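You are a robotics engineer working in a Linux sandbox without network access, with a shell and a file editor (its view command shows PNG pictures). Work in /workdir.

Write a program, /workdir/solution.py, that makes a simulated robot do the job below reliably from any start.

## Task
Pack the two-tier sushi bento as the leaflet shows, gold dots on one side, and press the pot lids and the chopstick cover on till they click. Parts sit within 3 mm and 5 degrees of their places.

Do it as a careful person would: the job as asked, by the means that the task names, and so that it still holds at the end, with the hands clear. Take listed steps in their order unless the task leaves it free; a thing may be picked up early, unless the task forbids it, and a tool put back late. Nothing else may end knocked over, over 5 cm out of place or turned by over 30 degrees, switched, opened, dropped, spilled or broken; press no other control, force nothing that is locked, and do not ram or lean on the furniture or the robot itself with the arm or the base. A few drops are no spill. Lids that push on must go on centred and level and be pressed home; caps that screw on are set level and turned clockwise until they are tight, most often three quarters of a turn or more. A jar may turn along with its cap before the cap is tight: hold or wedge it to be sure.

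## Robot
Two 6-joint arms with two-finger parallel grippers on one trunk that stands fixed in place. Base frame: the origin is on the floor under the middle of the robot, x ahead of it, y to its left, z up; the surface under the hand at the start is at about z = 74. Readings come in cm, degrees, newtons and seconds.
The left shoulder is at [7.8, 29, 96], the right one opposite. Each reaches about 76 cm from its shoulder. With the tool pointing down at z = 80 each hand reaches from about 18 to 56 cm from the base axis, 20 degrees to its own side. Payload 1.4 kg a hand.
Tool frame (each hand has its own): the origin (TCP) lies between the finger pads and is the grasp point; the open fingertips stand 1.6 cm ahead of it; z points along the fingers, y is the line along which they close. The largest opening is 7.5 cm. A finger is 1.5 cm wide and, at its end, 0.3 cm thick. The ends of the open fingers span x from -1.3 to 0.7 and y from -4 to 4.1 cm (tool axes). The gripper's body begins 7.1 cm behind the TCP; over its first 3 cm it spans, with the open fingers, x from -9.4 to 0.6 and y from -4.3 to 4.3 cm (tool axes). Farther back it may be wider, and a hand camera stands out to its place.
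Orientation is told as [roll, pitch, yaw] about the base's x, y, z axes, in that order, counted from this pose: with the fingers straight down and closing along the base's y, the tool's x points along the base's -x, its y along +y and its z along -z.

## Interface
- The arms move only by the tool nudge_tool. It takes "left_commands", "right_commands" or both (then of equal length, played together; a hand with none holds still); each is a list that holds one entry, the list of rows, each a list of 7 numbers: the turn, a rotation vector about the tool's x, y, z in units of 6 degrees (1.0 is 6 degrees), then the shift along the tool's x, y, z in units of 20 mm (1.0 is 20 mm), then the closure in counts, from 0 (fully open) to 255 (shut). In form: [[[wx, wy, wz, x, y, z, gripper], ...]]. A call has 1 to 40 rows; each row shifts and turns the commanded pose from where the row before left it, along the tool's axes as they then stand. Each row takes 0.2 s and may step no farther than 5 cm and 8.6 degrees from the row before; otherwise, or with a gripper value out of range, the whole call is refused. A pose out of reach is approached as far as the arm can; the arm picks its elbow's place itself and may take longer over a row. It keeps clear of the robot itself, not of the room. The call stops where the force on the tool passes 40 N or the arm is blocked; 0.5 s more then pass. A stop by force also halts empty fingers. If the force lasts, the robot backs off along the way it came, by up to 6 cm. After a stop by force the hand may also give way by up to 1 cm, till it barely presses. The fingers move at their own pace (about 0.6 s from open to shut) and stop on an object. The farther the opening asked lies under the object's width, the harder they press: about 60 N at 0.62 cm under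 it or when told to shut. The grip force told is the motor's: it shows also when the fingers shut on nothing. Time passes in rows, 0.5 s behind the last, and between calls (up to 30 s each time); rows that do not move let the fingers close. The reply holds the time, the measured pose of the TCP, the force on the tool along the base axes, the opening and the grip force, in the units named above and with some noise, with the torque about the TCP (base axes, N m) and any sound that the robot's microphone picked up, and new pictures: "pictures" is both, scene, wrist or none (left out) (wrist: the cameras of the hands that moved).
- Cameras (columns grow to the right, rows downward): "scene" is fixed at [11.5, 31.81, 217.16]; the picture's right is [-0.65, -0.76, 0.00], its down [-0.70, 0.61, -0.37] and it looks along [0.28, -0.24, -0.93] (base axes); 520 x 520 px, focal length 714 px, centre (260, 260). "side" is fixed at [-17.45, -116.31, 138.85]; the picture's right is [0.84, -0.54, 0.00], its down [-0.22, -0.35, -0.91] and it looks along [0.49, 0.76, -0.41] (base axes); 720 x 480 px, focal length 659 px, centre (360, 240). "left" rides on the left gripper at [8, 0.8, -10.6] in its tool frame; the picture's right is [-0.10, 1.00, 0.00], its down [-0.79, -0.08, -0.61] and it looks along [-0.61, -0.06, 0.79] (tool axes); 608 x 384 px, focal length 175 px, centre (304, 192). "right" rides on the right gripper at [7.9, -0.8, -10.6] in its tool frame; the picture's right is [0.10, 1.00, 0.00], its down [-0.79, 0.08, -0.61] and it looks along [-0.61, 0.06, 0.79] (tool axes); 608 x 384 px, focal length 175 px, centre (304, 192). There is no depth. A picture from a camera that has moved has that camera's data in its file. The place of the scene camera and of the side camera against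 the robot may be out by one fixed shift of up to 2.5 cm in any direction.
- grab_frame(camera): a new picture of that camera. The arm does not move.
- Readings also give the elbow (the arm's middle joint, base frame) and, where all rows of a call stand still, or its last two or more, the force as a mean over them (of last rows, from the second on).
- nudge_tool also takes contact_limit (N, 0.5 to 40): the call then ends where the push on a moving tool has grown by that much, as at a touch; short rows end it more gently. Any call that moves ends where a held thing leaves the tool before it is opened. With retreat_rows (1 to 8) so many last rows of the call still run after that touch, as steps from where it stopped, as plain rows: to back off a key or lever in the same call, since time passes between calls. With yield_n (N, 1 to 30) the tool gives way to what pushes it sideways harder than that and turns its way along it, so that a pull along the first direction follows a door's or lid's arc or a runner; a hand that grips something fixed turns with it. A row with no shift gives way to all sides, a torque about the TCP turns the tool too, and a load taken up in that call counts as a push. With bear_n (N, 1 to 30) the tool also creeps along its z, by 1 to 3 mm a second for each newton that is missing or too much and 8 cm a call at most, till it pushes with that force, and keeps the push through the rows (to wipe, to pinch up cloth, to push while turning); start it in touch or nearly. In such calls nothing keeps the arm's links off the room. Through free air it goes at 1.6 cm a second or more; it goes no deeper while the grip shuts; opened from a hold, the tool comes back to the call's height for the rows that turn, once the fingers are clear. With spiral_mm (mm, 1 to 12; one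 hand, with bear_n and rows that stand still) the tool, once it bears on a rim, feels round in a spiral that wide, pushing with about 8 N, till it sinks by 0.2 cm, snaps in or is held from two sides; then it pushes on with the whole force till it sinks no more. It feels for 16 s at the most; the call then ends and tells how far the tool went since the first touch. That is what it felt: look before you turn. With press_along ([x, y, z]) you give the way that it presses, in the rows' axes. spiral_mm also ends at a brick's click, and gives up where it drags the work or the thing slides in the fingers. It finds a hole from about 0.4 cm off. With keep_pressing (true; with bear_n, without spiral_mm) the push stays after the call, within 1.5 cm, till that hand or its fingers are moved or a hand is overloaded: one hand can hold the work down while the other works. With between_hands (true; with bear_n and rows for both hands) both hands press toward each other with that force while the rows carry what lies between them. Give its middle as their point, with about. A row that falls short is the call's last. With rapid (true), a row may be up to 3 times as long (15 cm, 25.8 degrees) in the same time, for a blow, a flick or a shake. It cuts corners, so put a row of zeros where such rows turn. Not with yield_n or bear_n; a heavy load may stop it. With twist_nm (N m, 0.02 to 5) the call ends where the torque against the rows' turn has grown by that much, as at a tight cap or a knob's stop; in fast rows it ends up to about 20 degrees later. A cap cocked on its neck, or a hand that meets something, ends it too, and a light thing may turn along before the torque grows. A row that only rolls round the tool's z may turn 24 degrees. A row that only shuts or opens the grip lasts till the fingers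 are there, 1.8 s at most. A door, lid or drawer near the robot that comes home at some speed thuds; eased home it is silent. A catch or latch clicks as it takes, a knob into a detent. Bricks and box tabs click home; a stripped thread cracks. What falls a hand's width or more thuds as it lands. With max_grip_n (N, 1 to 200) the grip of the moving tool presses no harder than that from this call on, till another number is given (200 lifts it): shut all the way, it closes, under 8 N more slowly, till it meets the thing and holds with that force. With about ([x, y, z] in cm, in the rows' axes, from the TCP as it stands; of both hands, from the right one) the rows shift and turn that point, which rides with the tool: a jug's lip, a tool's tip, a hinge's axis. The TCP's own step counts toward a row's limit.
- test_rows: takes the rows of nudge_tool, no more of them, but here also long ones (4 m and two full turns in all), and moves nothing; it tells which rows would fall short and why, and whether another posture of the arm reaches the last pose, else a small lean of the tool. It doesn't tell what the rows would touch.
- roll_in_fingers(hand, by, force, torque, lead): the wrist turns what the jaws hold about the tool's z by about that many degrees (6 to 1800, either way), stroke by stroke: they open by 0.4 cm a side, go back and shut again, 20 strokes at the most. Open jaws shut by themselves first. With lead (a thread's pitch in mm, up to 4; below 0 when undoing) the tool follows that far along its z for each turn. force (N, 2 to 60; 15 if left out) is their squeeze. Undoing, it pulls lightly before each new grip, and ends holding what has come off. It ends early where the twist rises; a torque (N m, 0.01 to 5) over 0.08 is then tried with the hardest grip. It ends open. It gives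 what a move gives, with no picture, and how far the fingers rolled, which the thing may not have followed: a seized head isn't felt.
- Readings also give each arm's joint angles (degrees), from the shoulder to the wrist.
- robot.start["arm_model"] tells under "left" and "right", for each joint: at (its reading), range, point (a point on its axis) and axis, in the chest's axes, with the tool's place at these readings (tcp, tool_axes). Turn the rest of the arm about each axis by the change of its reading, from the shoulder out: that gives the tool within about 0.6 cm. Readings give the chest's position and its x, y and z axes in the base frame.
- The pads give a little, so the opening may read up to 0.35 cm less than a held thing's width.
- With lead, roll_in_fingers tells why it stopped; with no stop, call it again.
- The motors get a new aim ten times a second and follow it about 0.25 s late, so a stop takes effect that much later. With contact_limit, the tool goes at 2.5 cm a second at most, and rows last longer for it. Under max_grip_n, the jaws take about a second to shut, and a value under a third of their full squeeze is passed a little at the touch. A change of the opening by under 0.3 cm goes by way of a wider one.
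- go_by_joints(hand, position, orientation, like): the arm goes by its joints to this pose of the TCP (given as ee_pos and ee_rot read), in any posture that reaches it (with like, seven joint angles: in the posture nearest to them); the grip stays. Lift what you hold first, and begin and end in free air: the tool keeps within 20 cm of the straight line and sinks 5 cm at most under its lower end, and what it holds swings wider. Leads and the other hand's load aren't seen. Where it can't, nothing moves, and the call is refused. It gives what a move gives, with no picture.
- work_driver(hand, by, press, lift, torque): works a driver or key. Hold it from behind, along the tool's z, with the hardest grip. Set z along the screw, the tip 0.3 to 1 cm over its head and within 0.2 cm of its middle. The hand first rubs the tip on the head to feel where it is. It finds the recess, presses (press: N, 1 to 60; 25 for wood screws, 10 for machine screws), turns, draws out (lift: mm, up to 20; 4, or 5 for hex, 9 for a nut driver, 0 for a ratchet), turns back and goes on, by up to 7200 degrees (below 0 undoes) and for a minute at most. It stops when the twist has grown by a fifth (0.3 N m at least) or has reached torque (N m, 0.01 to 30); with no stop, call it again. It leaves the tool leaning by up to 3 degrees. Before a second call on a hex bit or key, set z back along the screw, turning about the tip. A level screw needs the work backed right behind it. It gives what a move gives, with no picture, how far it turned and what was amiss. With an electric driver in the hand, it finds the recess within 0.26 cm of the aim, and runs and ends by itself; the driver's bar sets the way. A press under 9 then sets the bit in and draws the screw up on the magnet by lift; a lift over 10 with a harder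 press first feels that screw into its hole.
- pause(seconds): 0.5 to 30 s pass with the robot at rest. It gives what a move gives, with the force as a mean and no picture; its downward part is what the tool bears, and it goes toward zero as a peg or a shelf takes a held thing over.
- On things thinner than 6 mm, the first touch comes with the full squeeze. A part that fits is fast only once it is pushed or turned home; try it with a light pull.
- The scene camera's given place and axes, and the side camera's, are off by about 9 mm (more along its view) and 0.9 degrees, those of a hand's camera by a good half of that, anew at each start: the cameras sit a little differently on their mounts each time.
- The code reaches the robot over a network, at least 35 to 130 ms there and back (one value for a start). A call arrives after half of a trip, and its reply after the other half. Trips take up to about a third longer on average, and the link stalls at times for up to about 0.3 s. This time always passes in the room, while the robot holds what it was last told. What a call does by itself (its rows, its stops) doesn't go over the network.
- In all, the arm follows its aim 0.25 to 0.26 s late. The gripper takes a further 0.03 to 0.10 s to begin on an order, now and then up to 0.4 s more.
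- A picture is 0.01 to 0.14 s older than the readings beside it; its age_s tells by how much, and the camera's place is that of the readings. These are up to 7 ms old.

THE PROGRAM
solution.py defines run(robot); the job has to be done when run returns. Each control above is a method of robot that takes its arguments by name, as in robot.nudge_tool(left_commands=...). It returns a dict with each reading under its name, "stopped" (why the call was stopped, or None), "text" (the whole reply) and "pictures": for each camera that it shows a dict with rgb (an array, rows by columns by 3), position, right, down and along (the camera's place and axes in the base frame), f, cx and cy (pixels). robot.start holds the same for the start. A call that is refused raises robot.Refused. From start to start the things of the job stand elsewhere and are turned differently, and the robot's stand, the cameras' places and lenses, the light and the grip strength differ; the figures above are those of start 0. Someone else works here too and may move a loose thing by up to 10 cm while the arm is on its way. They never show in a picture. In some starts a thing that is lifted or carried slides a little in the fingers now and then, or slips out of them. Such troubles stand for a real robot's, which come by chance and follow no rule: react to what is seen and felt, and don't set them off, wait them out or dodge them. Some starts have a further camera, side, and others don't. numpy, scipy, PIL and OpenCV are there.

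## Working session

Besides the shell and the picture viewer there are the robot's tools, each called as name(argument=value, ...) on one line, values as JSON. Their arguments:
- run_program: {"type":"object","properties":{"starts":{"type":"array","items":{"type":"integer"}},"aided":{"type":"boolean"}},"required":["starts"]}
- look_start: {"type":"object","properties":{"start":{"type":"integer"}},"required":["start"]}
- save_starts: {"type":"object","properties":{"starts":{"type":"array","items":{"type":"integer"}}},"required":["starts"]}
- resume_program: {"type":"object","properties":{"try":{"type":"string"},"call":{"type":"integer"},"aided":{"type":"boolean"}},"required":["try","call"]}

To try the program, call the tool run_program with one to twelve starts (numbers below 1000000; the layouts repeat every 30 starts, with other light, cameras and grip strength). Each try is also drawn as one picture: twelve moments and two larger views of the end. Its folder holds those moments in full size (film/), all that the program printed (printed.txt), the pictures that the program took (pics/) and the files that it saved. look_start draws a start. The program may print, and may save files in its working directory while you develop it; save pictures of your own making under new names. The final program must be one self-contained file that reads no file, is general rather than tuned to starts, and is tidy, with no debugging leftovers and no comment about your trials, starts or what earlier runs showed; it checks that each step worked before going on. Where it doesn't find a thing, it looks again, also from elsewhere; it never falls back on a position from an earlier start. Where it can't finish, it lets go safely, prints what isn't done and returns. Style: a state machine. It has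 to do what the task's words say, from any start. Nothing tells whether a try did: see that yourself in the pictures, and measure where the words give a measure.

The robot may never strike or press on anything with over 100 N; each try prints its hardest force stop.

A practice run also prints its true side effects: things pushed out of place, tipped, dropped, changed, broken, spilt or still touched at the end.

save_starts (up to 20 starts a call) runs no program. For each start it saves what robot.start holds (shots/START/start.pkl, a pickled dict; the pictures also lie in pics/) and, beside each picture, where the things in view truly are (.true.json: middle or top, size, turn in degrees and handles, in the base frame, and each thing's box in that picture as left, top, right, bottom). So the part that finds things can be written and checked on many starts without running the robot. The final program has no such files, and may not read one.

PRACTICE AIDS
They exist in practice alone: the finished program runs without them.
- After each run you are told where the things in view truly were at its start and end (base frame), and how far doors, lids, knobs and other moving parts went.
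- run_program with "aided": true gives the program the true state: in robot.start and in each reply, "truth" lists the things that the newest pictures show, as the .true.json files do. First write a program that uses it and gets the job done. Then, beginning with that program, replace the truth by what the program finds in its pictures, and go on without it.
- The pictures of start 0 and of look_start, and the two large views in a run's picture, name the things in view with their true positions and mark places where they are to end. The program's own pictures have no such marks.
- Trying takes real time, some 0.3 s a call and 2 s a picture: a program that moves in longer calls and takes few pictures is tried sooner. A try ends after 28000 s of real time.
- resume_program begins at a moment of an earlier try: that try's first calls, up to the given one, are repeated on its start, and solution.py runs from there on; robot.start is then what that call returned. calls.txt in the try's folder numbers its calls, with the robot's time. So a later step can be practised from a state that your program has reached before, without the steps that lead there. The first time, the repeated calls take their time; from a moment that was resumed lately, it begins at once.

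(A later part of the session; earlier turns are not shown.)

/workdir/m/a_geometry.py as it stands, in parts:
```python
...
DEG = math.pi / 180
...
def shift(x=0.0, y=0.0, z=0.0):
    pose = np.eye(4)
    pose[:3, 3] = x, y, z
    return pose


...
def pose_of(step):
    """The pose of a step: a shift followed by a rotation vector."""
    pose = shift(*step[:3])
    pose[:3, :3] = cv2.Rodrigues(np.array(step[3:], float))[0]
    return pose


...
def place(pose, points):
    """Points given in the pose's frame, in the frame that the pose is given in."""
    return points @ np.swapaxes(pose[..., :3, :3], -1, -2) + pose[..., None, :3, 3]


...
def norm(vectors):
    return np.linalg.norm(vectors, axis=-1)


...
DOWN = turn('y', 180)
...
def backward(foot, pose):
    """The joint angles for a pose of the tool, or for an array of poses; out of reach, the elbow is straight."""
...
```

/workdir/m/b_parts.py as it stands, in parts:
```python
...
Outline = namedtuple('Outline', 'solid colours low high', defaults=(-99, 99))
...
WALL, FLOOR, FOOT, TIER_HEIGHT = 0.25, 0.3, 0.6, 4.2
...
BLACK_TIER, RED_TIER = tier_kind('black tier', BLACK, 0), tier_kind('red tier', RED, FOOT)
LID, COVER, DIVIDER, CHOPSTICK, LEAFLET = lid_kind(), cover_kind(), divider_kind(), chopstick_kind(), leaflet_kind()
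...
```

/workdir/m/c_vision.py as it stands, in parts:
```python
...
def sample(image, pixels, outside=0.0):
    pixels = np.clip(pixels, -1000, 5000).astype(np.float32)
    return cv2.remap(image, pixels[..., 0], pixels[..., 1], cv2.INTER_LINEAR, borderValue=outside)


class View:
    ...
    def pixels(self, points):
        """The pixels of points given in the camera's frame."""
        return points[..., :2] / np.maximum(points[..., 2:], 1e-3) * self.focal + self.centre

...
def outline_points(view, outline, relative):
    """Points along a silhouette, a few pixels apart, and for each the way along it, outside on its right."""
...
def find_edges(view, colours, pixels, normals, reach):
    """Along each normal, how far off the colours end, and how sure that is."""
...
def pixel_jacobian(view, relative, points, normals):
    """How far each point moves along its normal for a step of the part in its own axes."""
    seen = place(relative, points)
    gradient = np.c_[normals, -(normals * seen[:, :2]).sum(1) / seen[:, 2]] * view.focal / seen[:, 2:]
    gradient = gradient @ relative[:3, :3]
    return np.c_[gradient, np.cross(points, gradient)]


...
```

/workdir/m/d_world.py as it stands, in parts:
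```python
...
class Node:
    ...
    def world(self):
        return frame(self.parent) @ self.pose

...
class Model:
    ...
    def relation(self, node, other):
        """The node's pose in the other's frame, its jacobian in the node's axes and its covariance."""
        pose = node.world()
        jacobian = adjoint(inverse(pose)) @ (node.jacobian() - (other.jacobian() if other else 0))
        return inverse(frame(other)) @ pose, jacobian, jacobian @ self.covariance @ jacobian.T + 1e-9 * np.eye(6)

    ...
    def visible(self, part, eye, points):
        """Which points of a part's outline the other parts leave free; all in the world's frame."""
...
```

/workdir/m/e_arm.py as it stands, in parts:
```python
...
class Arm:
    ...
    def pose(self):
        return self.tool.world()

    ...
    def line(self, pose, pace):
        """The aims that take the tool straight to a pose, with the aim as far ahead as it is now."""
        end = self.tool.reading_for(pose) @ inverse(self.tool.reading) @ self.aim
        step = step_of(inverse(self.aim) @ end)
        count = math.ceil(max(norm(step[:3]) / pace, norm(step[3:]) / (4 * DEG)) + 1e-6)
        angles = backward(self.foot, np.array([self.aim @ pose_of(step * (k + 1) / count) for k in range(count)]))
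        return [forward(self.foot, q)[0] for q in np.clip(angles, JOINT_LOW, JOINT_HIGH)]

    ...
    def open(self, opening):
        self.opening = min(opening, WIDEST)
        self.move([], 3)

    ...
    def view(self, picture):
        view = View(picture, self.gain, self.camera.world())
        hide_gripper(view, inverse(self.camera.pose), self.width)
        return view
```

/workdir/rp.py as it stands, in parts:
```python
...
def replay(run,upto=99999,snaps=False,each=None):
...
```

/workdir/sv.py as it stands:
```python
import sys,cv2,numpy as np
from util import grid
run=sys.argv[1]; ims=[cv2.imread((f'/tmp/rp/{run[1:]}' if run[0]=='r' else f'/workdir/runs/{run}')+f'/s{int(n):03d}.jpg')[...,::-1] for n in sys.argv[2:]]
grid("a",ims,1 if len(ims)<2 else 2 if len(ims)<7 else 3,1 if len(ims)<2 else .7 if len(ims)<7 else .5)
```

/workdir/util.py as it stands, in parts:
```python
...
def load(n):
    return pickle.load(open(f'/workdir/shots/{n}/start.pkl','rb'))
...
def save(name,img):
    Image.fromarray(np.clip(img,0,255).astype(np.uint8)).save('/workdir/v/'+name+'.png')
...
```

```bash
cd /workdir && awk '$1>=418 && $1<=448' runs/015_start10/log.txt | grep -v -E "settle|match (div|carrot|avoc|cabb|chop|rice|pot|chil|pean|lid)" | cut -c1-170 | head -80
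```

```text
 418     match black tier 49 0.88 chi 2 blur 1.2 [ 0.    0.16  0.07  0.27 -0.08  0.15]
 418     match red tier 0 0.00 chi 0 blur 0.4 [0. 0. 0. 0. 0. 0.]
 418   snap 98 ['cabbage maki', 'black tier'] [True, True]
 418     TRUTH cabbage maki [ 0.58 -0.26 -0.04] yaw 0.0 lean 0.6/0 rel [-0.02 -0.1  -0.01]
 418     TRUTH black tier [ 0.6  -0.16 -0.03] yaw 0.4 lean 0.2/0
 418 CHECK cabbage maki [True, True] [-0.17  0.06  0.12 -0.19 -0.38  0.  ]
 418 STATE CHOOSE 8 cabbage maki real 409
 418 STATE LOCATE 8 red tier real 409
 419   swing right 21 [-22.08  64.2   20.06  80.65  -0.06  -0.6 ] lead [-0.09 -0.06  0.02]
 420     match red tier 129 0.88 chi 2 blur 2.2 [-0.22 -0.13  0.06 -0.28  0.21  0.02]
 420     match black tier 7 0.86 chi 2 blur 0.6 [-0.04  0.13 -0.02  0.04 -0.01 -0.17]
 420   snap 99 ['red tier'] [True]
 420     TRUTH red tier [ 0.75 -0.29 -0.01] yaw -179.6 lean 0.2/0
 421   swing right 7 [-31.37  53.69  42.09  81.63  -0.32  -0.53] lead [ 0.03 -0.01  0.13]
 422     match red tier 79 0.99 chi 0 blur 1.8 [-0.04 -0.02 -0.01 -0.04 -0.02  0.02]
 422     match black tier 13 1.00 chi 0 blur 0.6 [ 0.01 -0.03 -0.   -0.01 -0.01  0.04]
 422   snap 100 ['red tier'] [True]
 422     TRUTH red tier [ 0.75 -0.29 -0.01] yaw 0.5 lean 0.2/0
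 422 STATE PLAN 8 red tier real 414
 422 move red tier right 0.5 black tier [ -9.87  -0.16   4.38  11.71 -11.71  88.98]
 422 STATE APPROACH 8 red tier real 414
 423   swing right 11 [-12.18  44.43  67.29  51.76   5.61  21.12] lead [0.05 0.16 0.42]
 424     match red tier 122 1.00 chi 1 blur 2.2 [-0.02  0.14  0.12  0.22 -0.04 -0.02]
 424     match black tier 52 0.98 chi 0 blur 0.7 [ 0.01 -0.05  0.   -0.02 -0.01  0.14]
 424   snap 101 ['red tier'] [True]
 424     TRUTH red tier [ 0.78 -0.29 -0.01] yaw 0.5 lean 0.2/0
 426     match red tier 123 0.99 chi 1 blur 1.4 [-0.11  0.02 -0.05 -0.06  0.1   0.11]
 426     match black tier 52 1.00 chi 1 blur 0.5 [ 0.02 -0.03 -0.03 -0.03 -0.05  0.07]
 426   snap 102 ['red tier'] [True]
 426     TRUTH red tier [ 0.8  -0.28 -0.01] yaw 0.5 lean 0.2/0
 427     descend 2.28 aside 0.17 lead -0.04 [0.2, 0.4, 0.5]
 428     descend 1.88 aside 0.01 lead 0.14 [-1.9, 0.6, 1.0]
 429     descend 1.39 aside 0.09 lead 0.25 [-0.1, 0.1, 0.3]
 430     descend 0.63 aside 0.08 lead 0.08 [-1.4, 0.2, -0.3]
 431     descend 0.12 aside 0.08 lead 0.16 [1.8, -0.5, -0.7]
 431 STATE GRASP 8 red tier real 422
 432     match red tier 120 0.98 chi 0 blur 2.3 [ 0.03 -0.03  0.01  0.02  0.05 -0.18]
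 432     match black tier 48 1.00 chi 1 blur 0.7 [ 0.02 -0.07 -0.01 -0.05 -0.04  0.18]
 432   snap 103 ['red tier'] [True]
 432     TRUTH red tier [ 0.79 -0.29 -0.01] yaw 0.3 lean 0.2/0
 433 width 0.39 0.25 44.0
 435     match red tier 90 0.99 chi 0 blur 1.3 [-0.05 -0.01 -0.    0.09  0.46  0.05]
 435     match black tier 54 0.96 chi 1 blur 1.5 [-0.07  0.06  0.04  0.13 -0.    0.11]
 435   snap 104 ['red tier'] [True]
 435     TRUTH red tier [ 0.72 -0.3  -0.  ] yaw 0.5 lean 2.1/2
 435 in hand [-0.07  0.02 -0.05 -0.46 -0.4   0.06]
 435 STATE CARRY 8 red tier real 427
 437   swing right 13 [ 22.96  27.55  89.98  47.21  -4.34 -23.27] lead [ 0.5  -0.17  0.68]
 437 STATE SET_DOWN 8 red tier real 431
 438     match red tier 89 0.98 chi 1 blur 0.6 [-0.04  0.01  0.01  0.12  0.27  0.16]
 438     match black tier 15 0.25 chi 1 blur 1.7 [-0.17 -0.01 -0.02  0.02  0.1   0.08]
 438     match black tier 15 0.30 chi 1 blur 3.5 [-0.43 -0.04 -0.01 -0.01  0.05 -0.24]
 438     match black tier 15 0.27 chi 0 blur 11.5 [-0.25 -0.05 -0.    0.    0.   -1.67]
 438     match black tier 15 0.29 chi 0 blur 30.4 [ 0.37 -0.08  0.   -0.   -0.   -5.19]
 438   snap 105 ['red tier', 'black tier'] [True, False]
 438     TRUTH red tier [ 0.47 -0.23  0.24] yaw 1.0 lean 1.9/2 rel [-0.8   2.72  0.27]
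 438     TRUTH black tier [ 1.26 -2.95 -0.03] yaw -5.5 lean 0.2/0
 438   align 1.10: 0.62 1.17 2.0 [True, False]
 440     descend 1.32 aside 0.08 lead -0.26 [-0.6, -0.8, -1.3]
 441     descend 1.13 aside 0.15 lead -0.22 [0.5, 0.2, -1.5]
 443     match red tier 89 1.00 chi 0 blur 0.6 [ 0.   -0.01 -0.02 -0.08 -0.06  0.01]
 443     match black tier 15 0.32 chi 0 blur 1.7 [-0.11 -0.02 -0.02 -0.02  0.06  0.02]
 443     match black tier 15 0.32 chi 0 blur 3.6 [-0.24 -0.02 -0.01 -0.01  0.03 -0.17]
 443     match black tier 18 0.24 chi 0 blur 11.8 [-0.15 -0.02 -0.   -0.01 -0.   -1.19]
 443     match black tier 18 0.26 chi 0 blur 31.2 [-0.07 -0.04  0.   -0.01 -0.   -2.23]
 443   snap 106 ['red tier', 'black tier'] [True, False]
 443     TRUTH red tier [ 0.56 -0.18  0.19] yaw 0.6 lean 0.2/0 rel [-0.7   2.77  0.22]
 443     TRUTH black tier [ 1.26 -2.95 -0.03] yaw -5.5 lean 0.2/0
 443   align 1.10: 0.03 1.02 0.3 [True, False]
 444     descend 0.76 aside 0.14 lead 0.08 [0.4, -0.4, 0.7]
 445     descend 0.73 aside 0.12 lead 0.65 [-1.9, -0.8, 2.4]
 447     match red tier 89 0.99 chi 0 blur 0.6 [ 0.   -0.   -0.   -0.06 -0.01  0.01]
 447     match black tier 15 0.30 chi 1 blur 1.7 [-0.14 -0.07 -0.04 -0.07  0.07  0.  ]
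 447     match black tier 18 0.24 chi 0 blur 3.6 [-0.28 -0.09 -0.01 -0.02  0.03 -0.15]
 447     match black tier 20 0.21 chi 0 blur 11.9 [-0.39 -0.12 -0.   -0.01  0.   -0.64]
 447     match black tier 15 0.27 chi 0 blur 31.5 [-0.24 -0.1   0.   -0.   -0.   -0.9 ]
 447   snap 107 ['red tier', 'black tier'] [True, False]
 447     TRUTH red tier [ 0.48 -0.19  0.13] yaw 0.5 lean 0.4/0 rel [-0.78  2.77  0.16]
 447     TRUTH black tier [ 1.26 -2.95 -0.03] yaw -5.5 lean 0.2/0
 447   seated? [0. 0.] [-0.08  0.14  0.76  0.36 -0.01  0.  ]
```

```bash
cd /workdir && awk '$1>=638 && $1<=700' runs/015_start19/log.txt | grep -v -E "settle|match (div|carrot|avoc|cabb|chop|rice|pot|chil|lid|black)" | cut -c1-170 | head -100
```

```text
 638     match peanut pot 32 0.94 chi 0 blur 10.7 [-0.44 -0.13 -0.08  0.11  0.01  0.5 ]
 638   snap 139 ['peanut pot'] [True]
 638     TRUTH peanut pot [ 0.41 -0.28 -0.  ] yaw 0.0 lean 0.0/0
 638 STATE PLAN 11 peanut pot real 608
 638 move peanut pot right 0.4 red tier [-0.05  0.    2.5   0.   -4.97  0.  ]
 638 STATE APPROACH 11 peanut pot real 608
 639   swing right 7 [-67.93  53.07  54.86  64.01  -1.39  18.58] lead [ 0.01 -0.22  0.28]
 640     match peanut pot 33 0.97 chi 0 blur 3.2 [ 0.07 -0.03 -0.01 -0.02 -0.01 -0.19]
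 640   snap 140 ['peanut pot'] [True]
 640     TRUTH peanut pot [ 0.42 -0.29 -0.01] yaw 0.0 lean 0.0/0
 643     descend 2.56 aside 0.03 lead -0.19 [-0.6, 1.0, -0.3]
 644     match peanut pot 34 0.97 chi 0 blur 2.4 [ 0.03  0.01 -0.02  0.02 -0.   -0.15]
 644   snap 141 ['peanut pot'] [True]
 644     TRUTH peanut pot [ 0.42 -0.29 -0.01] yaw 0.0 lean 0.0/0
 645     descend 1.81 aside 0.20 lead -0.33 [0.7, -0.1, 0.5]
 646     descend 1.36 aside 0.13 lead -0.20 [0.3, 0.6, -1.2]
 647     descend 0.69 aside 0.10 lead -0.28 [0.3, 0.7, 0.1]
 648     descend 0.10 aside 0.15 lead -0.26 [0.7, 0.0, 0.1]
 648 STATE GRASP 11 peanut pot real 615
 649     match peanut pot 40 0.77 chi 1 blur 2.9 [ 0.01 -0.01 -0.09  0.06  0.02  0.03]
 649   snap 142 ['peanut pot'] [True]
 649     TRUTH peanut pot [ 0.42 -0.31 -0.02] yaw -0.0 lean 0.0/0
 651 width 3.3 3.36 10.3
 653     match peanut pot 18 0.94 chi 0 blur 2.3 [-0.05 -0.01 -0.07  0.05 -0.44 -0.15]
 653   snap 143 ['peanut pot'] [True]
 653     TRUTH peanut pot [ 0.26 -0.3  -0.11] yaw -0.0 lean 0.4/0
 653 in hand [ 0.01 -0.01  0.03 -0.04 -0.58  0.15]
 653 STATE CARRY 11 peanut pot real 620
 655   swing right 26 [  6.99   9.12 115.26  51.56   2.45  78.62] lead [ 0.09 -0.33 -0.19]
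 655 STATE SET_DOWN 11 peanut pot real 625
 656     match peanut pot 17 0.82 chi 1 blur 1.4 [ 0.01  0.02  0.04  0.15  0.46 -0.11]
 656     match red tier 43 0.37 chi 0 blur 1.6 [-0.02 -0.05 -0.01 -0.06  0.    0.05]
 656     match red tier 43 0.37 chi 0 blur 3.7 [-0.01 -0.06  0.01  0.01  0.    0.14]
 656     match red tier 68 0.41 chi 2 blur 12.6 [ 0.    2.05 -0.04 -0.08 -0.    1.06]
 656     match red tier 69 0.40 chi 0 blur 33.3 [-0.02  2.05 -0.03 -0.09 -0.    1.04]
 656   snap 144 ['peanut pot', 'red tier'] [True, False]
 656     TRUTH peanut pot [ 0.18 -0.18  0.09] yaw -0.0 lean 0.5/1 rel [ 0.06 -0.15  0.04]
 656     TRUTH red tier [ 0.12 -0.03  0.05] yaw 0.5 lean 0.2/0
 656   align 1.00: 0.29 2.26 0.6 [True, False]
 659     descend 1.83 aside 0.27 lead 0.07 [-0.9, -0.5, 0.8]
 660     descend 1.23 aside 0.02 lead 0.07 [-0.3, 0.3, -0.1]
 661     descend 0.90 aside 0.15 lead -0.04 [-0.4, -0.1, 0.9]
 664     match peanut pot 17 0.94 chi 1 blur 1.4 [ 0.03  0.02  0.03  0.05 -0.3   0.01]
 664     match red tier 38 0.37 chi 1 blur 1.6 [-0.12 -0.04  0.02 -0.01  0.04  0.19]
 664     match red tier 36 0.36 chi 0 blur 3.8 [-0.25 -0.04  0.02  0.03  0.02  0.15]
 664     match red tier 93 0.25 chi 11 blur 13.0 [ 4.77  1.53  0.03  0.08 -0.03  0.93]
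 664     match red tier 89 0.09 chi 13 blur 34.5 [ 13.08  -1.51  -0.02  -0.05  -0.03 -13.18]
 664   snap 145 ['peanut pot', 'red tier'] [True, False]
 664     TRUTH peanut pot [ 0.12 -0.14  0.04] yaw -0.0 lean 0.5/0 rel [ 0.01 -0.1  -0.01]
 664     TRUTH red tier [ 0.11 -0.04  0.05] yaw 0.6 lean 0.2/0
 664   align 1.00: 0.07 1.01 0.3 [True, False]
 665     descend 0.66 aside 0.23 lead 0.10 [1.3, 0.0, 0.4]
 666     descend 0.55 aside 0.24 lead 0.60 [-0.8, 0.1, 5.8]
 667     descend 0.42 aside 0.22 lead 1.08 [-2.6, -1.0, 8.3]
 669     match peanut pot 16 0.94 chi 0 blur 1.5 [ 0.03 -0.    0.02  0.13 -0.3  -0.02]
 669     match red tier 37 0.38 chi 1 blur 1.5 [-0.1  -0.06  0.   -0.06  0.03  0.16]
 669     match red tier 37 0.38 chi 0 blur 3.8 [-0.16 -0.08  0.01  0.02  0.01  0.29]
 669     match red tier 53 0.24 chi 12 blur 13.2 [-0.    5.1   0.06  0.19  0.02  0.68]
 669     match red tier 91 0.05 chi 9 blur 34.9 [  4.29   2.14   0.04   0.09  -0.   -23.13]
 669   snap 146 ['peanut pot', 'red tier'] [True, False]
 669     TRUTH peanut pot [ 0.13 -0.22  0.01] yaw 0.0 lean 0.4/2 rel [ 0.13 -0.16 -0.05]
 669     TRUTH red tier [ 0.   -0.06  0.05] yaw 0.7 lean 0.2/0
 669   seated? [0. 0.] [-0.02 -0.26  0.57 -0.49  0.08 -0.  ]
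 671     match peanut pot 16 0.94 chi 0 blur 1.5 [ 0.01  0.01  0.01  0.23 -0.36  0.07]
 671     match red tier 38 0.34 chi 1 blur 1.4 [ 0.03  0.    0.06  0.06  0.02 -0.25]
 671     match red tier 38 0.37 chi 1 blur 3.7 [ 0.    0.    0.06  0.14  0.02 -0.3 ]
 671     match red tier 44 0.55 chi 1 blur 13.0 [-0.06  1.38  0.01  0.03  0.    0.49]
 671     match red tier 69 0.03 chi 8 blur 34.5 [ -0.04   3.93   0.01   0.02   0.01 -21.62]
 671   snap 147 ['peanut pot', 'red tier'] [True, False]
 671     TRUTH peanut pot [ 0.13 -0.14  0.12] yaw -0.0 lean 1.6/1 rel [ 0.03 -0.08  0.06]
 671     TRUTH red tier [ 0.1  -0.06  0.05] yaw 0.7 lean 0.2/0
 671   align 1.00: 0.58 0.78 1.5 [True, False]
 676     match peanut pot 16 0.94 chi 0 blur 1.5 [ 0.01 -0.    0.    0.18 -0.44  0.06]
 676     match red tier 38 0.34 chi 0 blur 1.5 [ 0.02 -0.02  0.03  0.01  0.01 -0.13]
 676     match red tier 38 0.34 chi 0 blur 3.8 [-0.   -0.02  0.03  0.08  0.02 -0.09]
 676     match red tier 38 0.61 chi 1 blur 13.0 [-0.    1.47  0.01  0.04  0.    0.72]
 676   snap 148 ['peanut pot', 'red tier'] [True, True]
 676     TRUTH peanut pot [ 0.11 -0.04  0.12] yaw 0.0 lean 0.8/2 rel [-1.45 -0.    0.07]
 676     TRUTH red tier [ 1.56 -0.04  0.05] yaw 1.2 lean 0.2/0
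 676   align 1.00: 1.59 0.89 0.6 [True, True]
 682     match peanut pot 18 0.88 chi 0 blur 1.5 [ 0.   -0.01  0.   -0.01 -0.28 -0.03]
 682     match red tier 38 0.63 chi 7 blur 9.3 [-0.04  0.51  0.21  0.67  0.01  0.25]
 682   snap 149 ['peanut pot', 'red tier'] [True, True]
 682     TRUTH peanut pot [-0.04 -0.11 -0.15] yaw 0.0 lean 0.6/2 rel [-1.95 -0.07 -0.2 ]
 682     TRUTH red tier [ 1.91 -0.04  0.05] yaw 1.3 lean 0.2/0
 682   align 1.00: 0.50 0.82 0.4 [True, True]
 686     match peanut pot 16 0.88 chi 0 blur 1.5 [-0.    0.    0.    0.27 -0.4   0.09]
 686     match red tier 36 0.67 chi 3 blur 9.3 [-0.05  0.26  0.12  0.39  0.02  0.11]
 686   snap 150 ['peanut pot', 'red tier'] [True, True]
 686     TRUTH peanut pot [-0.08 -0.14 -0.2 ] yaw 0.0 lean 0.7/2 rel [-2.1  -0.17 -0.25]
 686     TRUTH red tier [2.02 0.03 0.05] yaw 1.4 lean 0.2/0
 686   align 1.00: 0.20 0.87 0.5 [True, True]
 688     descend 0.68 aside 0.03 lead 0.09 [0.0, -0.3, 0.9]
 689     descend 0.53 aside 0.02 lead 0.52 [0.1, 0.1, 4.5]
 690     descend 0.48 aside 0.06 lead 1.06 [-0.4, 1.2, 10.2]
 692     match peanut pot 19 0.84 chi 0 blur 1.5 [ 0.02  0.01  0.    0.21 -0.18 -0.15]
 692     match red tier 37 0.68 chi 0 blur 9.4 [ 0.01  0.12  0.05  0.17  0.02 -0.1 ]
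 692   snap 151 ['peanut pot', 'red tier'] [True, True]
 692     TRUTH peanut pot [ 0.04 -0.14 -0.09] yaw -0.0 lean 0.4/1 rel [-1.93 -0.27 -0.14]
 692     TRUTH red tier [1.97 0.13 0.05] yaw 1.4 lean 0.2/0
```

```bash
cd /workdir && python3 sv.py 015_start19 144 145 147 148 && cp v/a.png v/b.png && python3 sv.py 015_start10 103 104 105 106
```

```text
(no output)
```

View /workdir/v/b.png

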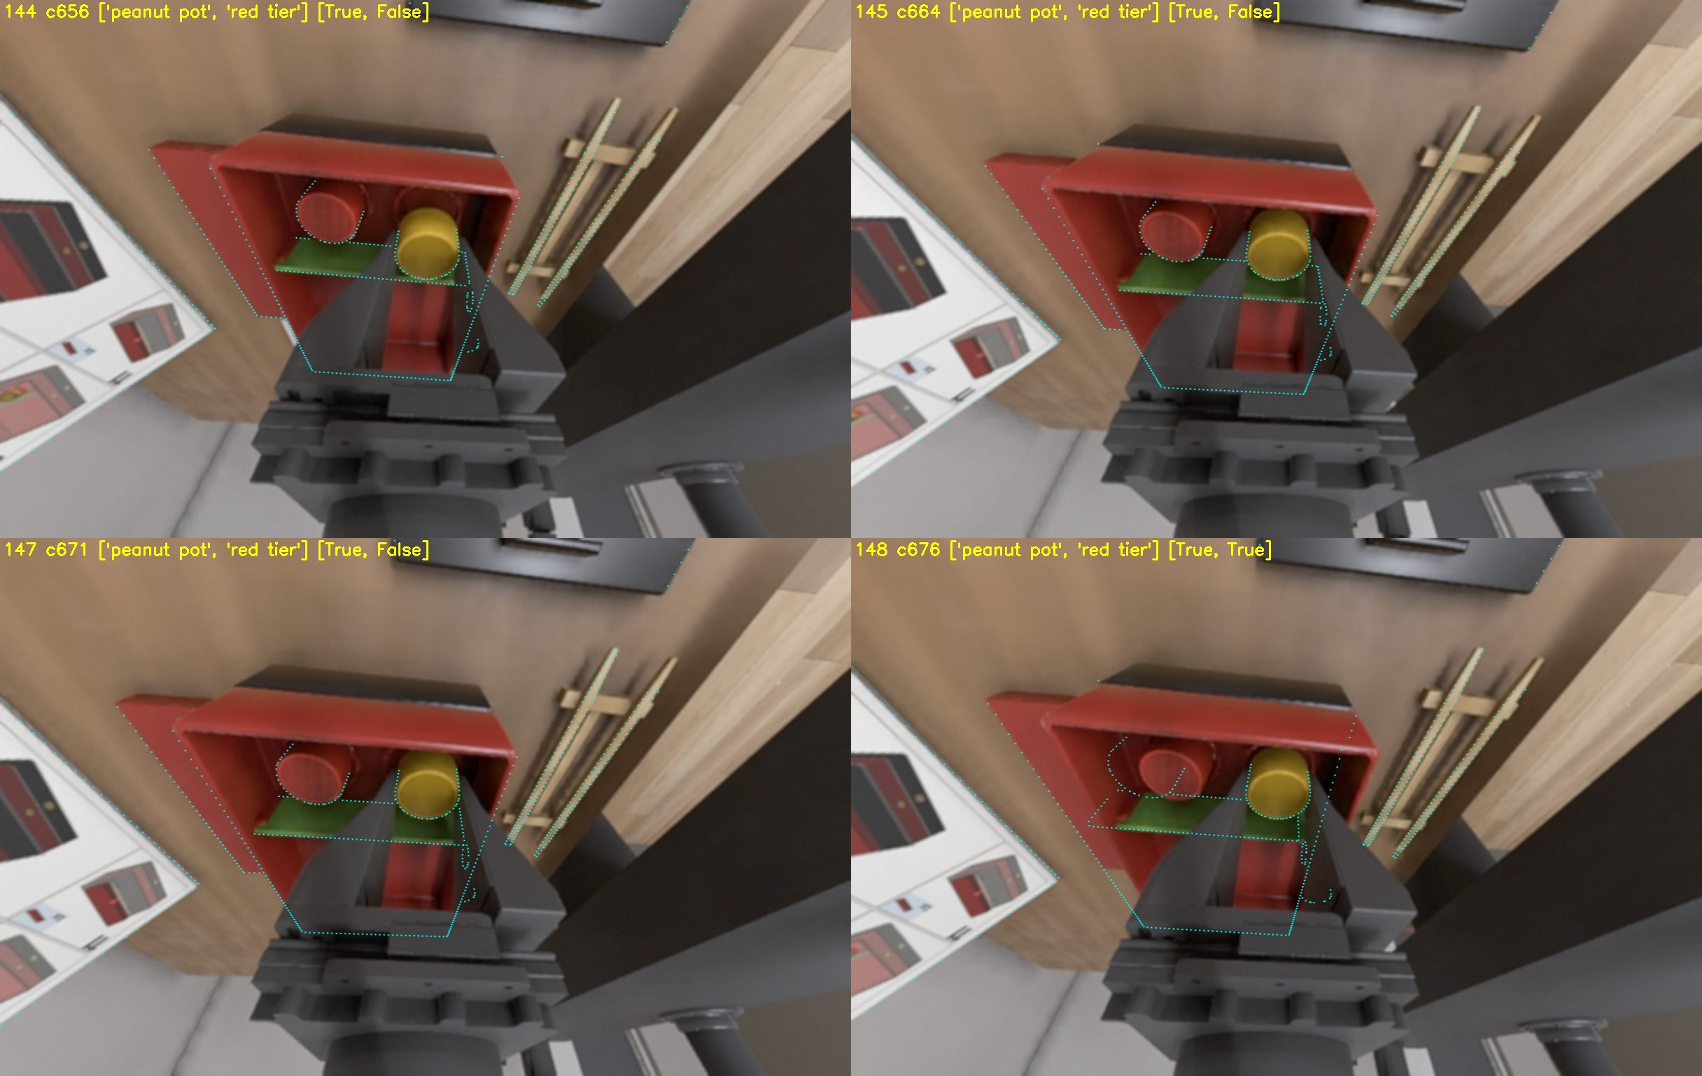

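View /workdir/v/a.png

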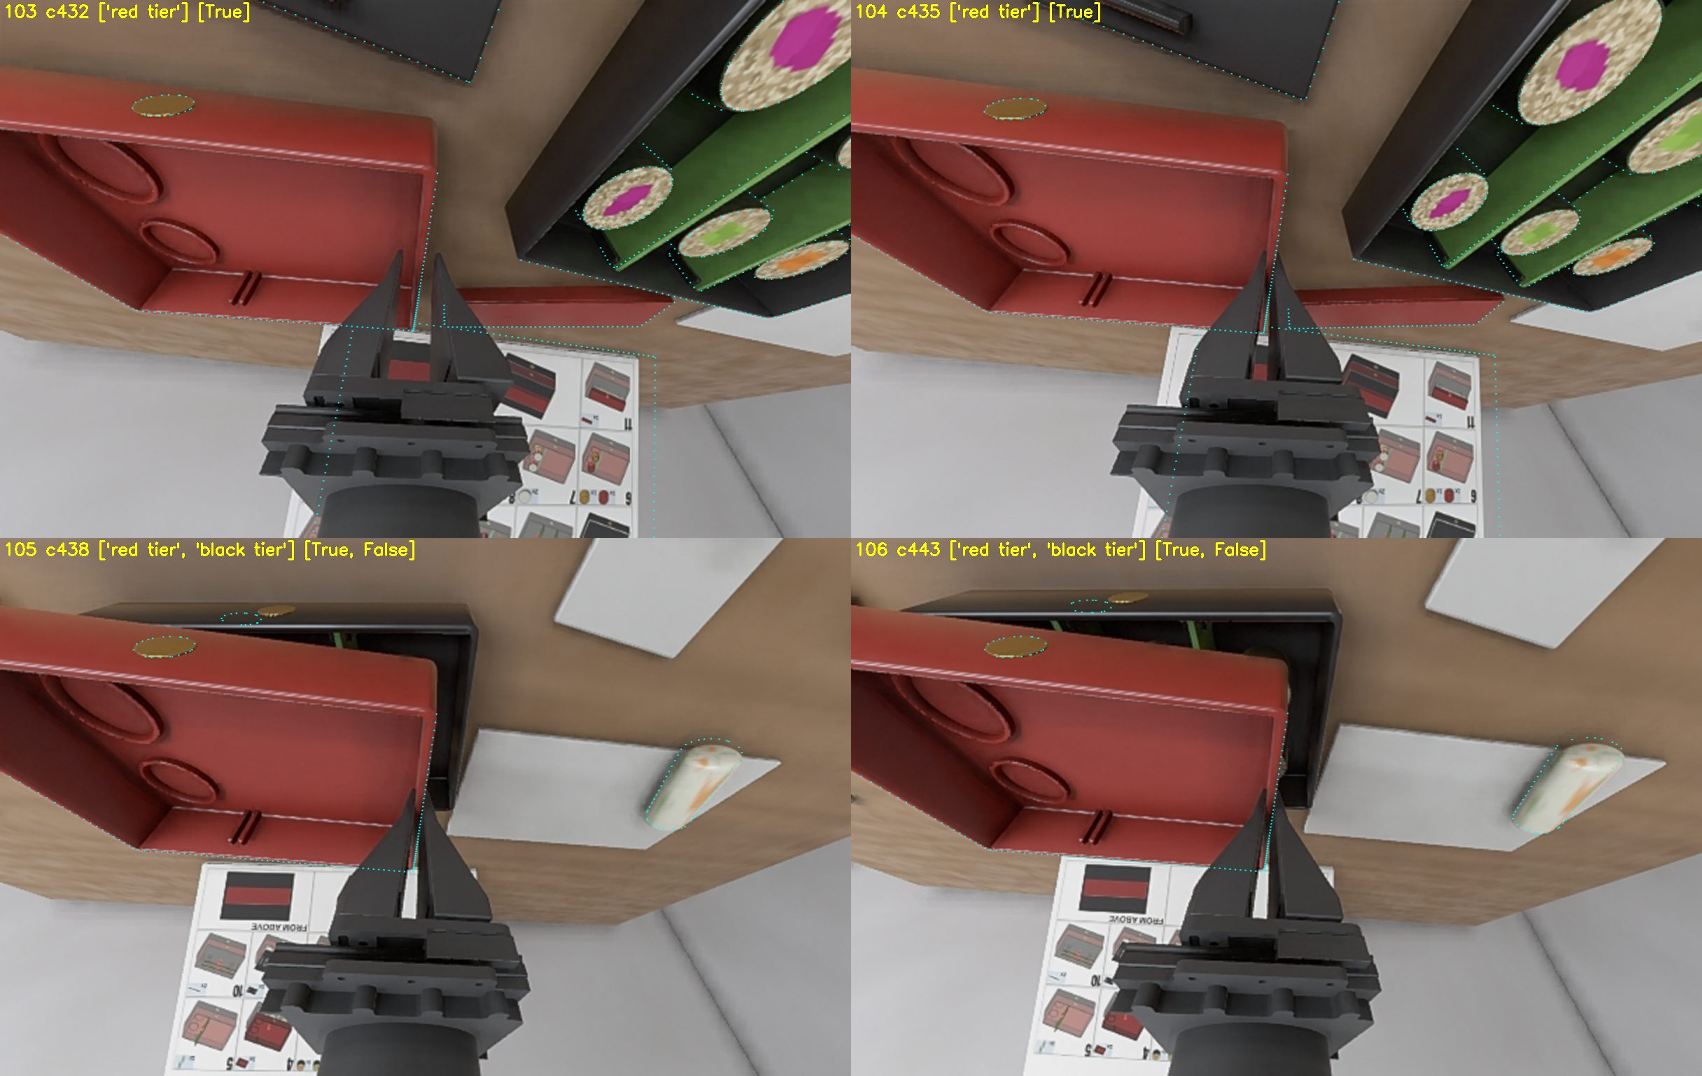

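```bash
cd /workdir && cat > q1.py <<'E'
import pickle,numpy as np
L=pickle.load(open('runs/015_start19/replies.pkl','rb'))
for c in (636,):
    T=[o for n,a,o in L if o['call']<=c and o.get('truth')][-1]['truth']
    T=T['things'] if isinstance(T,dict) else T
    for t in T: print({k:v for k,v in t.items() if k not in('box','picture')})
print(L[600][2]['text'][:1500])
E
python3 q1.py | cut -c1-330; grep "real time" runs/015*/log.txt; ls -la --time-style=full-iso runs/015*/log.txt runs/015*/s001.jpg runs/015*/film.png
```

```text
{'name': 'black bento tier', 'centre': [37.3, -23.9, 76.1], 'size': [20.0, 13.5, 4.2], 'yaw': -90.0, 'tilt': 0, 'foot_top_z': [74.0, 78.2]}
{'name': 'red bento tier', 'centre': [37.2, -23.8, 80.0], 'size': [20.0, 13.5, 4.8], 'yaw': -90.0, 'tilt': 0, 'foot_top_z': [77.6, 82.4]}
{'name': 'bento divider', 'centre': [37.4, -27.1, 75.9], 'size': [12.5, 0.3, 3.1], 'yaw': -180.0, 'tilt': 0, 'foot_top_z': [74.4, 77.5]}
{'name': 'bento divider', 'centre': [37.4, -20.7, 75.9], 'size': [12.5, 0.3, 3.1], 'yaw': 180.0, 'tilt': 0, 'foot_top_z': [74.4, 77.5]}
{'name': 'bento divider', 'centre': [37.3, -27.0, 80.1], 'size': [12.5, 0.3, 3.1], 'yaw': 180.0, 'tilt': 0, 'foot_top_z': [78.6, 81.7]}
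{'name': 'carrot maki', 'centre': [34.8, -17.5, 75.7], 'size': [3.6, 3.6, 2.6], 'yaw': 157.0, 'tilt': 0, 'foot_top_z': [74.4, 77.0]}
{'name': 'carrot maki', 'centre': [40.0, -17.8, 75.7], 'size': [3.6, 3.6, 2.6], 'yaw': -70.0, 'tilt': 0, 'foot_top_z': [74.4, 77.0]}
{'name': 'avocado maki', 'centre': [40.2, -24.2, 75.7], 'size': [3.6, 3.6, 2.6], 'yaw': -81.0, 'tilt': 0, 'foot_top_z': [74.4, 77.0]}
{'name': 'avocado maki', 'centre': [34.8, -24.1, 75.7], 'size': [3.6, 3.6, 2.6], 'yaw': -20.0, 'tilt': 0, 'foot_top_z': [74.4, 77.0]}
{'name': 'cabbage maki', 'centre': [34.5, -30.6, 75.7], 'size': [3.6, 3.6, 2.6], 'yaw': 134.0, 'tilt': 0, 'foot_top_z': [74.4, 77.0]}
{'name': 'cabbage maki', 'centre': [40.1, -30.2, 75.7], 'size': [3.6, 3.6, 2.6], 'yaw': 41.0, 'tilt': 0, 'foot_top_z': [74.4, 77.0]}
{'name': 'rice paper roll', 'centre': [38.0, -8.7, 76.1], 'size': [3.4, 9.0, 3.0], 'yaw': -70.0, 'tilt': 0, 'foot_top_z': [74.6, 77.6]}
{'name': 'rice ball', 'centre': [35.1, 6.2, 75.7], 'size': [5.0, 4.8, 2.6], 'yaw': 109.0, 'tilt': 10, 'foot_top_z': [73.9, 77.5]}
{'name': 'peanut sauce pot', 'centre': [22.5, -72.4, 75.1], 'size': [3.4, 3.4, 2.2], 'yaw': -172.0, 'tilt': 0, 'foot_top_z': [74.0, 76.2]}
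{'name': 'chilli sauce pot', 'centre': [40.1, -30.3, 79.7], 'size': [3.4, 3.4, 2.2], 'yaw': 150.0, 'tilt': 0, 'foot_top_z': [78.6, 80.8]}
{'name': 'bento lid', 'centre': [29.5, -49.0, 75.2], 'size': [20.0, 13.5, 2.5], 'yaw': -90.0, 'tilt': 0, 'foot_top_z': [74.0, 76.5]}
clock: 953.3
left_ee_pos: [19.13, 32.45, 99.0]
left_ee_rot: [0.2, -15.0, 12.2]
left_force: [0.6, -0.2, -0.2]
left_moment: [0.0, -0.01, 0.01]
left_width: 7.47
left_gripper_force: 0.1
left_joint angles: [-10.3, -35.1, 0.0, 125.7, 74.4, 90.7, 1.8]
left_elbow: [-6.9, 27.81, 117.44]
right_ee_pos: [39.4, -30.75, 81.4]
right_ee_rot: [-1.0, -23.1, 70.8]
right_force: [1.2, -0.1, 0.2]
right_moment: [0.02, -0.05, -0.02]
right_width: 3.3
right_gripper_force: 15.3
right_joint angles: [-5.3, 20.5, 0.0, 119.6, 33.0, 67.9, -74.5]
right_elbow: [17.29, -30.86, 120.78]
right joints allow a turn about the tool's z of: [200.0, -40.0]
chest position: [0.01, 0.0, 96.0]
chest axes: [[1.0, 0.0, 0.0], [0.0, 1.0, 0.0], [0.0, 0.0, 1.0]]
runs/015_start10/log.txt: 636 real time 634.8711545467377 cpu 55.431781931
runs/015_start19/log.txt: 739 real time 710.3120687007904 cpu 54.815422719
runs/015_start3/log.txt: 532 real time 543.0526113510132 cpu 43.909038202
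-rw-r--r-- 1 agent agent 1085019 1970-01-01 00:00:00.000000000 +0000 runs/015_start10/film.png
-rw-r--r-- 1 agent agent  150470 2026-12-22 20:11:13.754787154 +0000 runs/015_start10/log.txt
-rw-r--r-- 1 agent agent   80830 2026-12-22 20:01:02.897752838 +0000 runs/015_start10/s001.jpg
-rw-r--r-- 1 agent agent 1040243 1970-01-01 00:00:00.000000000 +0000 runs/015_start19/film.png
-rw-r--r-- 1 agent agent  155542 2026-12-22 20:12:29.034506714 +0000 runs/015_start19/log.txt
-rw-r--r-- 1 agent agent   74678 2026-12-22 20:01:02.255706765 +0000 runs/015_start19/s001.jpg
-rw-r--r-- 1 agent agent 1231999 1970-01-01 00:00:00.000000000 +0000 runs/015_start3/film.png
-rw-r--r-- 1 agent agent  111532 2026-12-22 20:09:41.875683430 +0000 runs/015_start3/log.txt
-rw-r--r-- 1 agent agent   79645 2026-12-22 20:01:03.043706730 +0000 runs/015_start3/s001.jpg
```

```bash
cd /workdir && cat > q2.py <<'E'
import sys
from rp import *
rows=[]
def each(sp,call,name,a,r):
    if name!='observe' or isinstance(r,str): return
    arm=a[0]; view=sp.recent[-1]; m=sp.model
    for p in m.parts:
        if p.kind not in(BLACK_TIER,RED_TIER,LID,COVER): continue
        rel,_,prior=m.relation(p,arm.camera)
        if norm(rel[:3,3])>35 or np.trace(prior[:3,:3])>0.05: continue
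        base={BLACK_TIER:0,RED_TIER:FOOT,LID:FOOT,COVER:0}[p.kind]
        o0=p.kind.outlines[0]
        o=Outline(o0.solid,o0.colours,high=base+.1)
        try: P,A=outline_points(view,o,rel)
        except Exception: continue
        if len(P)<3: continue
        free=m.visible(p,view.pose[:3,3],place(p.world(),P)); pix=view.pixels(place(rel,P))
        k=free&(place(rel,P)[:,2]>2)&(sample(view.clear,pix[None])[0]>.99)
        if k.sum()<15: continue
        P,A,pix=P[k],A[k],pix[k]; n=np.cross(place(rel,P),A@rel[:3,:3].T)[:,:2]; n/=norm(n)[:,None]
        off,sure=find_edges(view,o.colours,pix,n,4)
        J=pixel_jacobian(view,rel,P,n)
        g=sure>.5
        if g.sum()>8: rows.append((p.kind.name+('^' if p.world()[2,3]>76 else ''),g.mean(),np.median(off[g]),np.median(np.abs(off[g]-np.median(off[g]))),np.median(J[g,2]),np.median(norm(J[g,:2]))))
for run in sys.argv[1:]:
    rows.clear(); replay(run,650 if '19' in run else 425 if '10' in run else 527,False,each)
    for k in sorted(set(r[0] for r in rows)):
        R=np.array([r[1:] for r in rows if r[0]==k]); print(run,k,len(R),'share %.2f'%R[:,0].mean(),'off',np.percentile(R[:,1],[5,25,50,75,95]),'mad %.2f'%R[:,2].mean(),'px/cm z,xy',R[:,3:].mean(0))
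E
export OMP_NUM_THREADS=1; (python3 q2.py 015_start19 & python3 q2.py 015_start10 015_start3; wait)
```

```text
015_start19 black tier 2 share 0.44 off [0.26 0.33 0.41 0.5  0.57] mad 0.19 px/cm z,xy [-6.45 15.96]
015_start19 chopstick cover 26 share 1.00 off [-2.03 -1.37 -0.65 -0.2   0.01] mad 0.10 px/cm z,xy [-7.51  9.61]
015_start19 lid 19 share 0.90 off [-3.59 -3.15 -1.75 -0.84 -0.03] mad 0.16 px/cm z,xy [-5.49 14.32]
015_start19 red tier 6 share 0.86 off [-1.89 -1.27 -1.05 -0.68  1.47] mad 0.73 px/cm z,xy [-3.42 15.42]
015_start19 red tier^ 24 share 0.99 off [-1.28 -0.81 -0.56  0.27  1.  ] mad 0.34 px/cm z,xy [-8.21 16.76]
015_start10 black tier 3 share 0.70 off [-1.59 -1.4  -1.15  0.65  2.1 ] mad 0.18 px/cm z,xy [-9.02  9.94]
015_start10 chopstick cover 26 share 1.00 off [-0.54 -0.2  -0.13  0.04  0.19] mad 0.07 px/cm z,xy [-8.41  7.28]
015_start10 lid 8 share 0.86 off [-3.28 -3.01 -2.35 -1.84 -0.83] mad 0.41 px/cm z,xy [-9.22 10.12]
015_start10 red tier 11 share 0.92 off [-2.41 -2.3  -1.58 -1.29  0.37] mad 0.39 px/cm z,xy [-3.44 14.56]
015_start3 black tier 5 share 0.92 off [-1.57 -0.62  1.21  1.83  2.2 ] mad 0.59 px/cm z,xy [-0.64 19.69]
015_start3 chopstick cover 25 share 0.97 off [-1.33 -0.69 -0.52 -0.06  0.16] mad 0.27 px/cm z,xy [-5.01  9.63]
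015_start3 red tier 9 share 0.96 off [-2.47 -2.11 -1.93 -1.87 -1.72] mad 0.33 px/cm z,xy [-6.09 12.99]
015_start3 red tier^ 13 share 0.99 off [-2.44 -1.85 -1.69 -0.98 -0.8 ] mad 0.25 px/cm z,xy [-7.16 15.28]
```

```bash
cd /workdir && cat > q3.py <<'E'
import sys
from rp import *
from PIL import Image,ImageDraw
def series(run,side):
    L=pickle.load(open(f'/workdir/runs/{run}/replies.pkl','rb')); foot=(6.,30. if side=='left' else -30.)
    def rd(o):
        p=shift(*o[side+'_ee_pos']); p[:3,:3]=Rotation.from_euler('xyz',o[side+'_ee_rot'],degrees=True).as_matrix(); return p@DOWN
    aim=rd(L[0][2]); out=[]
    for n,a,o in L[1:]:
        if side+'_commands' not in a: continue
        rows=a[side+'_commands'][0]
        for r in rows: aim=aim@pose_of(np.r_[np.array(r[3:6])*2,np.array(r[:3])*6*DEG])
        if o['stopped']: aim=rd(o)
        out.append(np.r_[o['call'],len(rows),backward(foot,aim),backward(foot,rd(o)),o[side+'_force']])
    return np.array(out)
if __name__=='__main__':
    im=Image.new('RGB',(1800,900),'white'); d=ImageDraw.Draw(im)
    for r,run in enumerate(sys.argv[1:]):
        S=series(run,'right'); A,Q=S[:,2:8],S[:,8:14]; E=A-Q; dQ=np.diff(Q,axis=0); ok=(np.abs(S[1:,16])<3)&(S[1:,1]<8)
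        for j in range(6):
            x0,y0=150+300*j,150+300*r; d.line([x0-140,y0,x0+140,y0],'gray'); d.line([x0,y0-140,x0,y0+140],'gray')
            for k in (-1,-.5,.5,1): d.line([x0-140,y0-k*120,x0+140,y0-k*120],(220,220,220))
            for dq,e in zip(dQ[ok,j],E[1:][ok,j]):
                x=x0+np.clip(np.arcsinh(dq*5)*40,-140,140); y=y0-np.clip(e*120,-145,145); d.ellipse([x-1,y-1,x+1,y+1],'blue')
    im.save('/workdir/v/a.png')
E
export OMP_NUM_THREADS=1; python3 q3.py 015_start3 015_start10 015_start19
```

```text
(no output)
```

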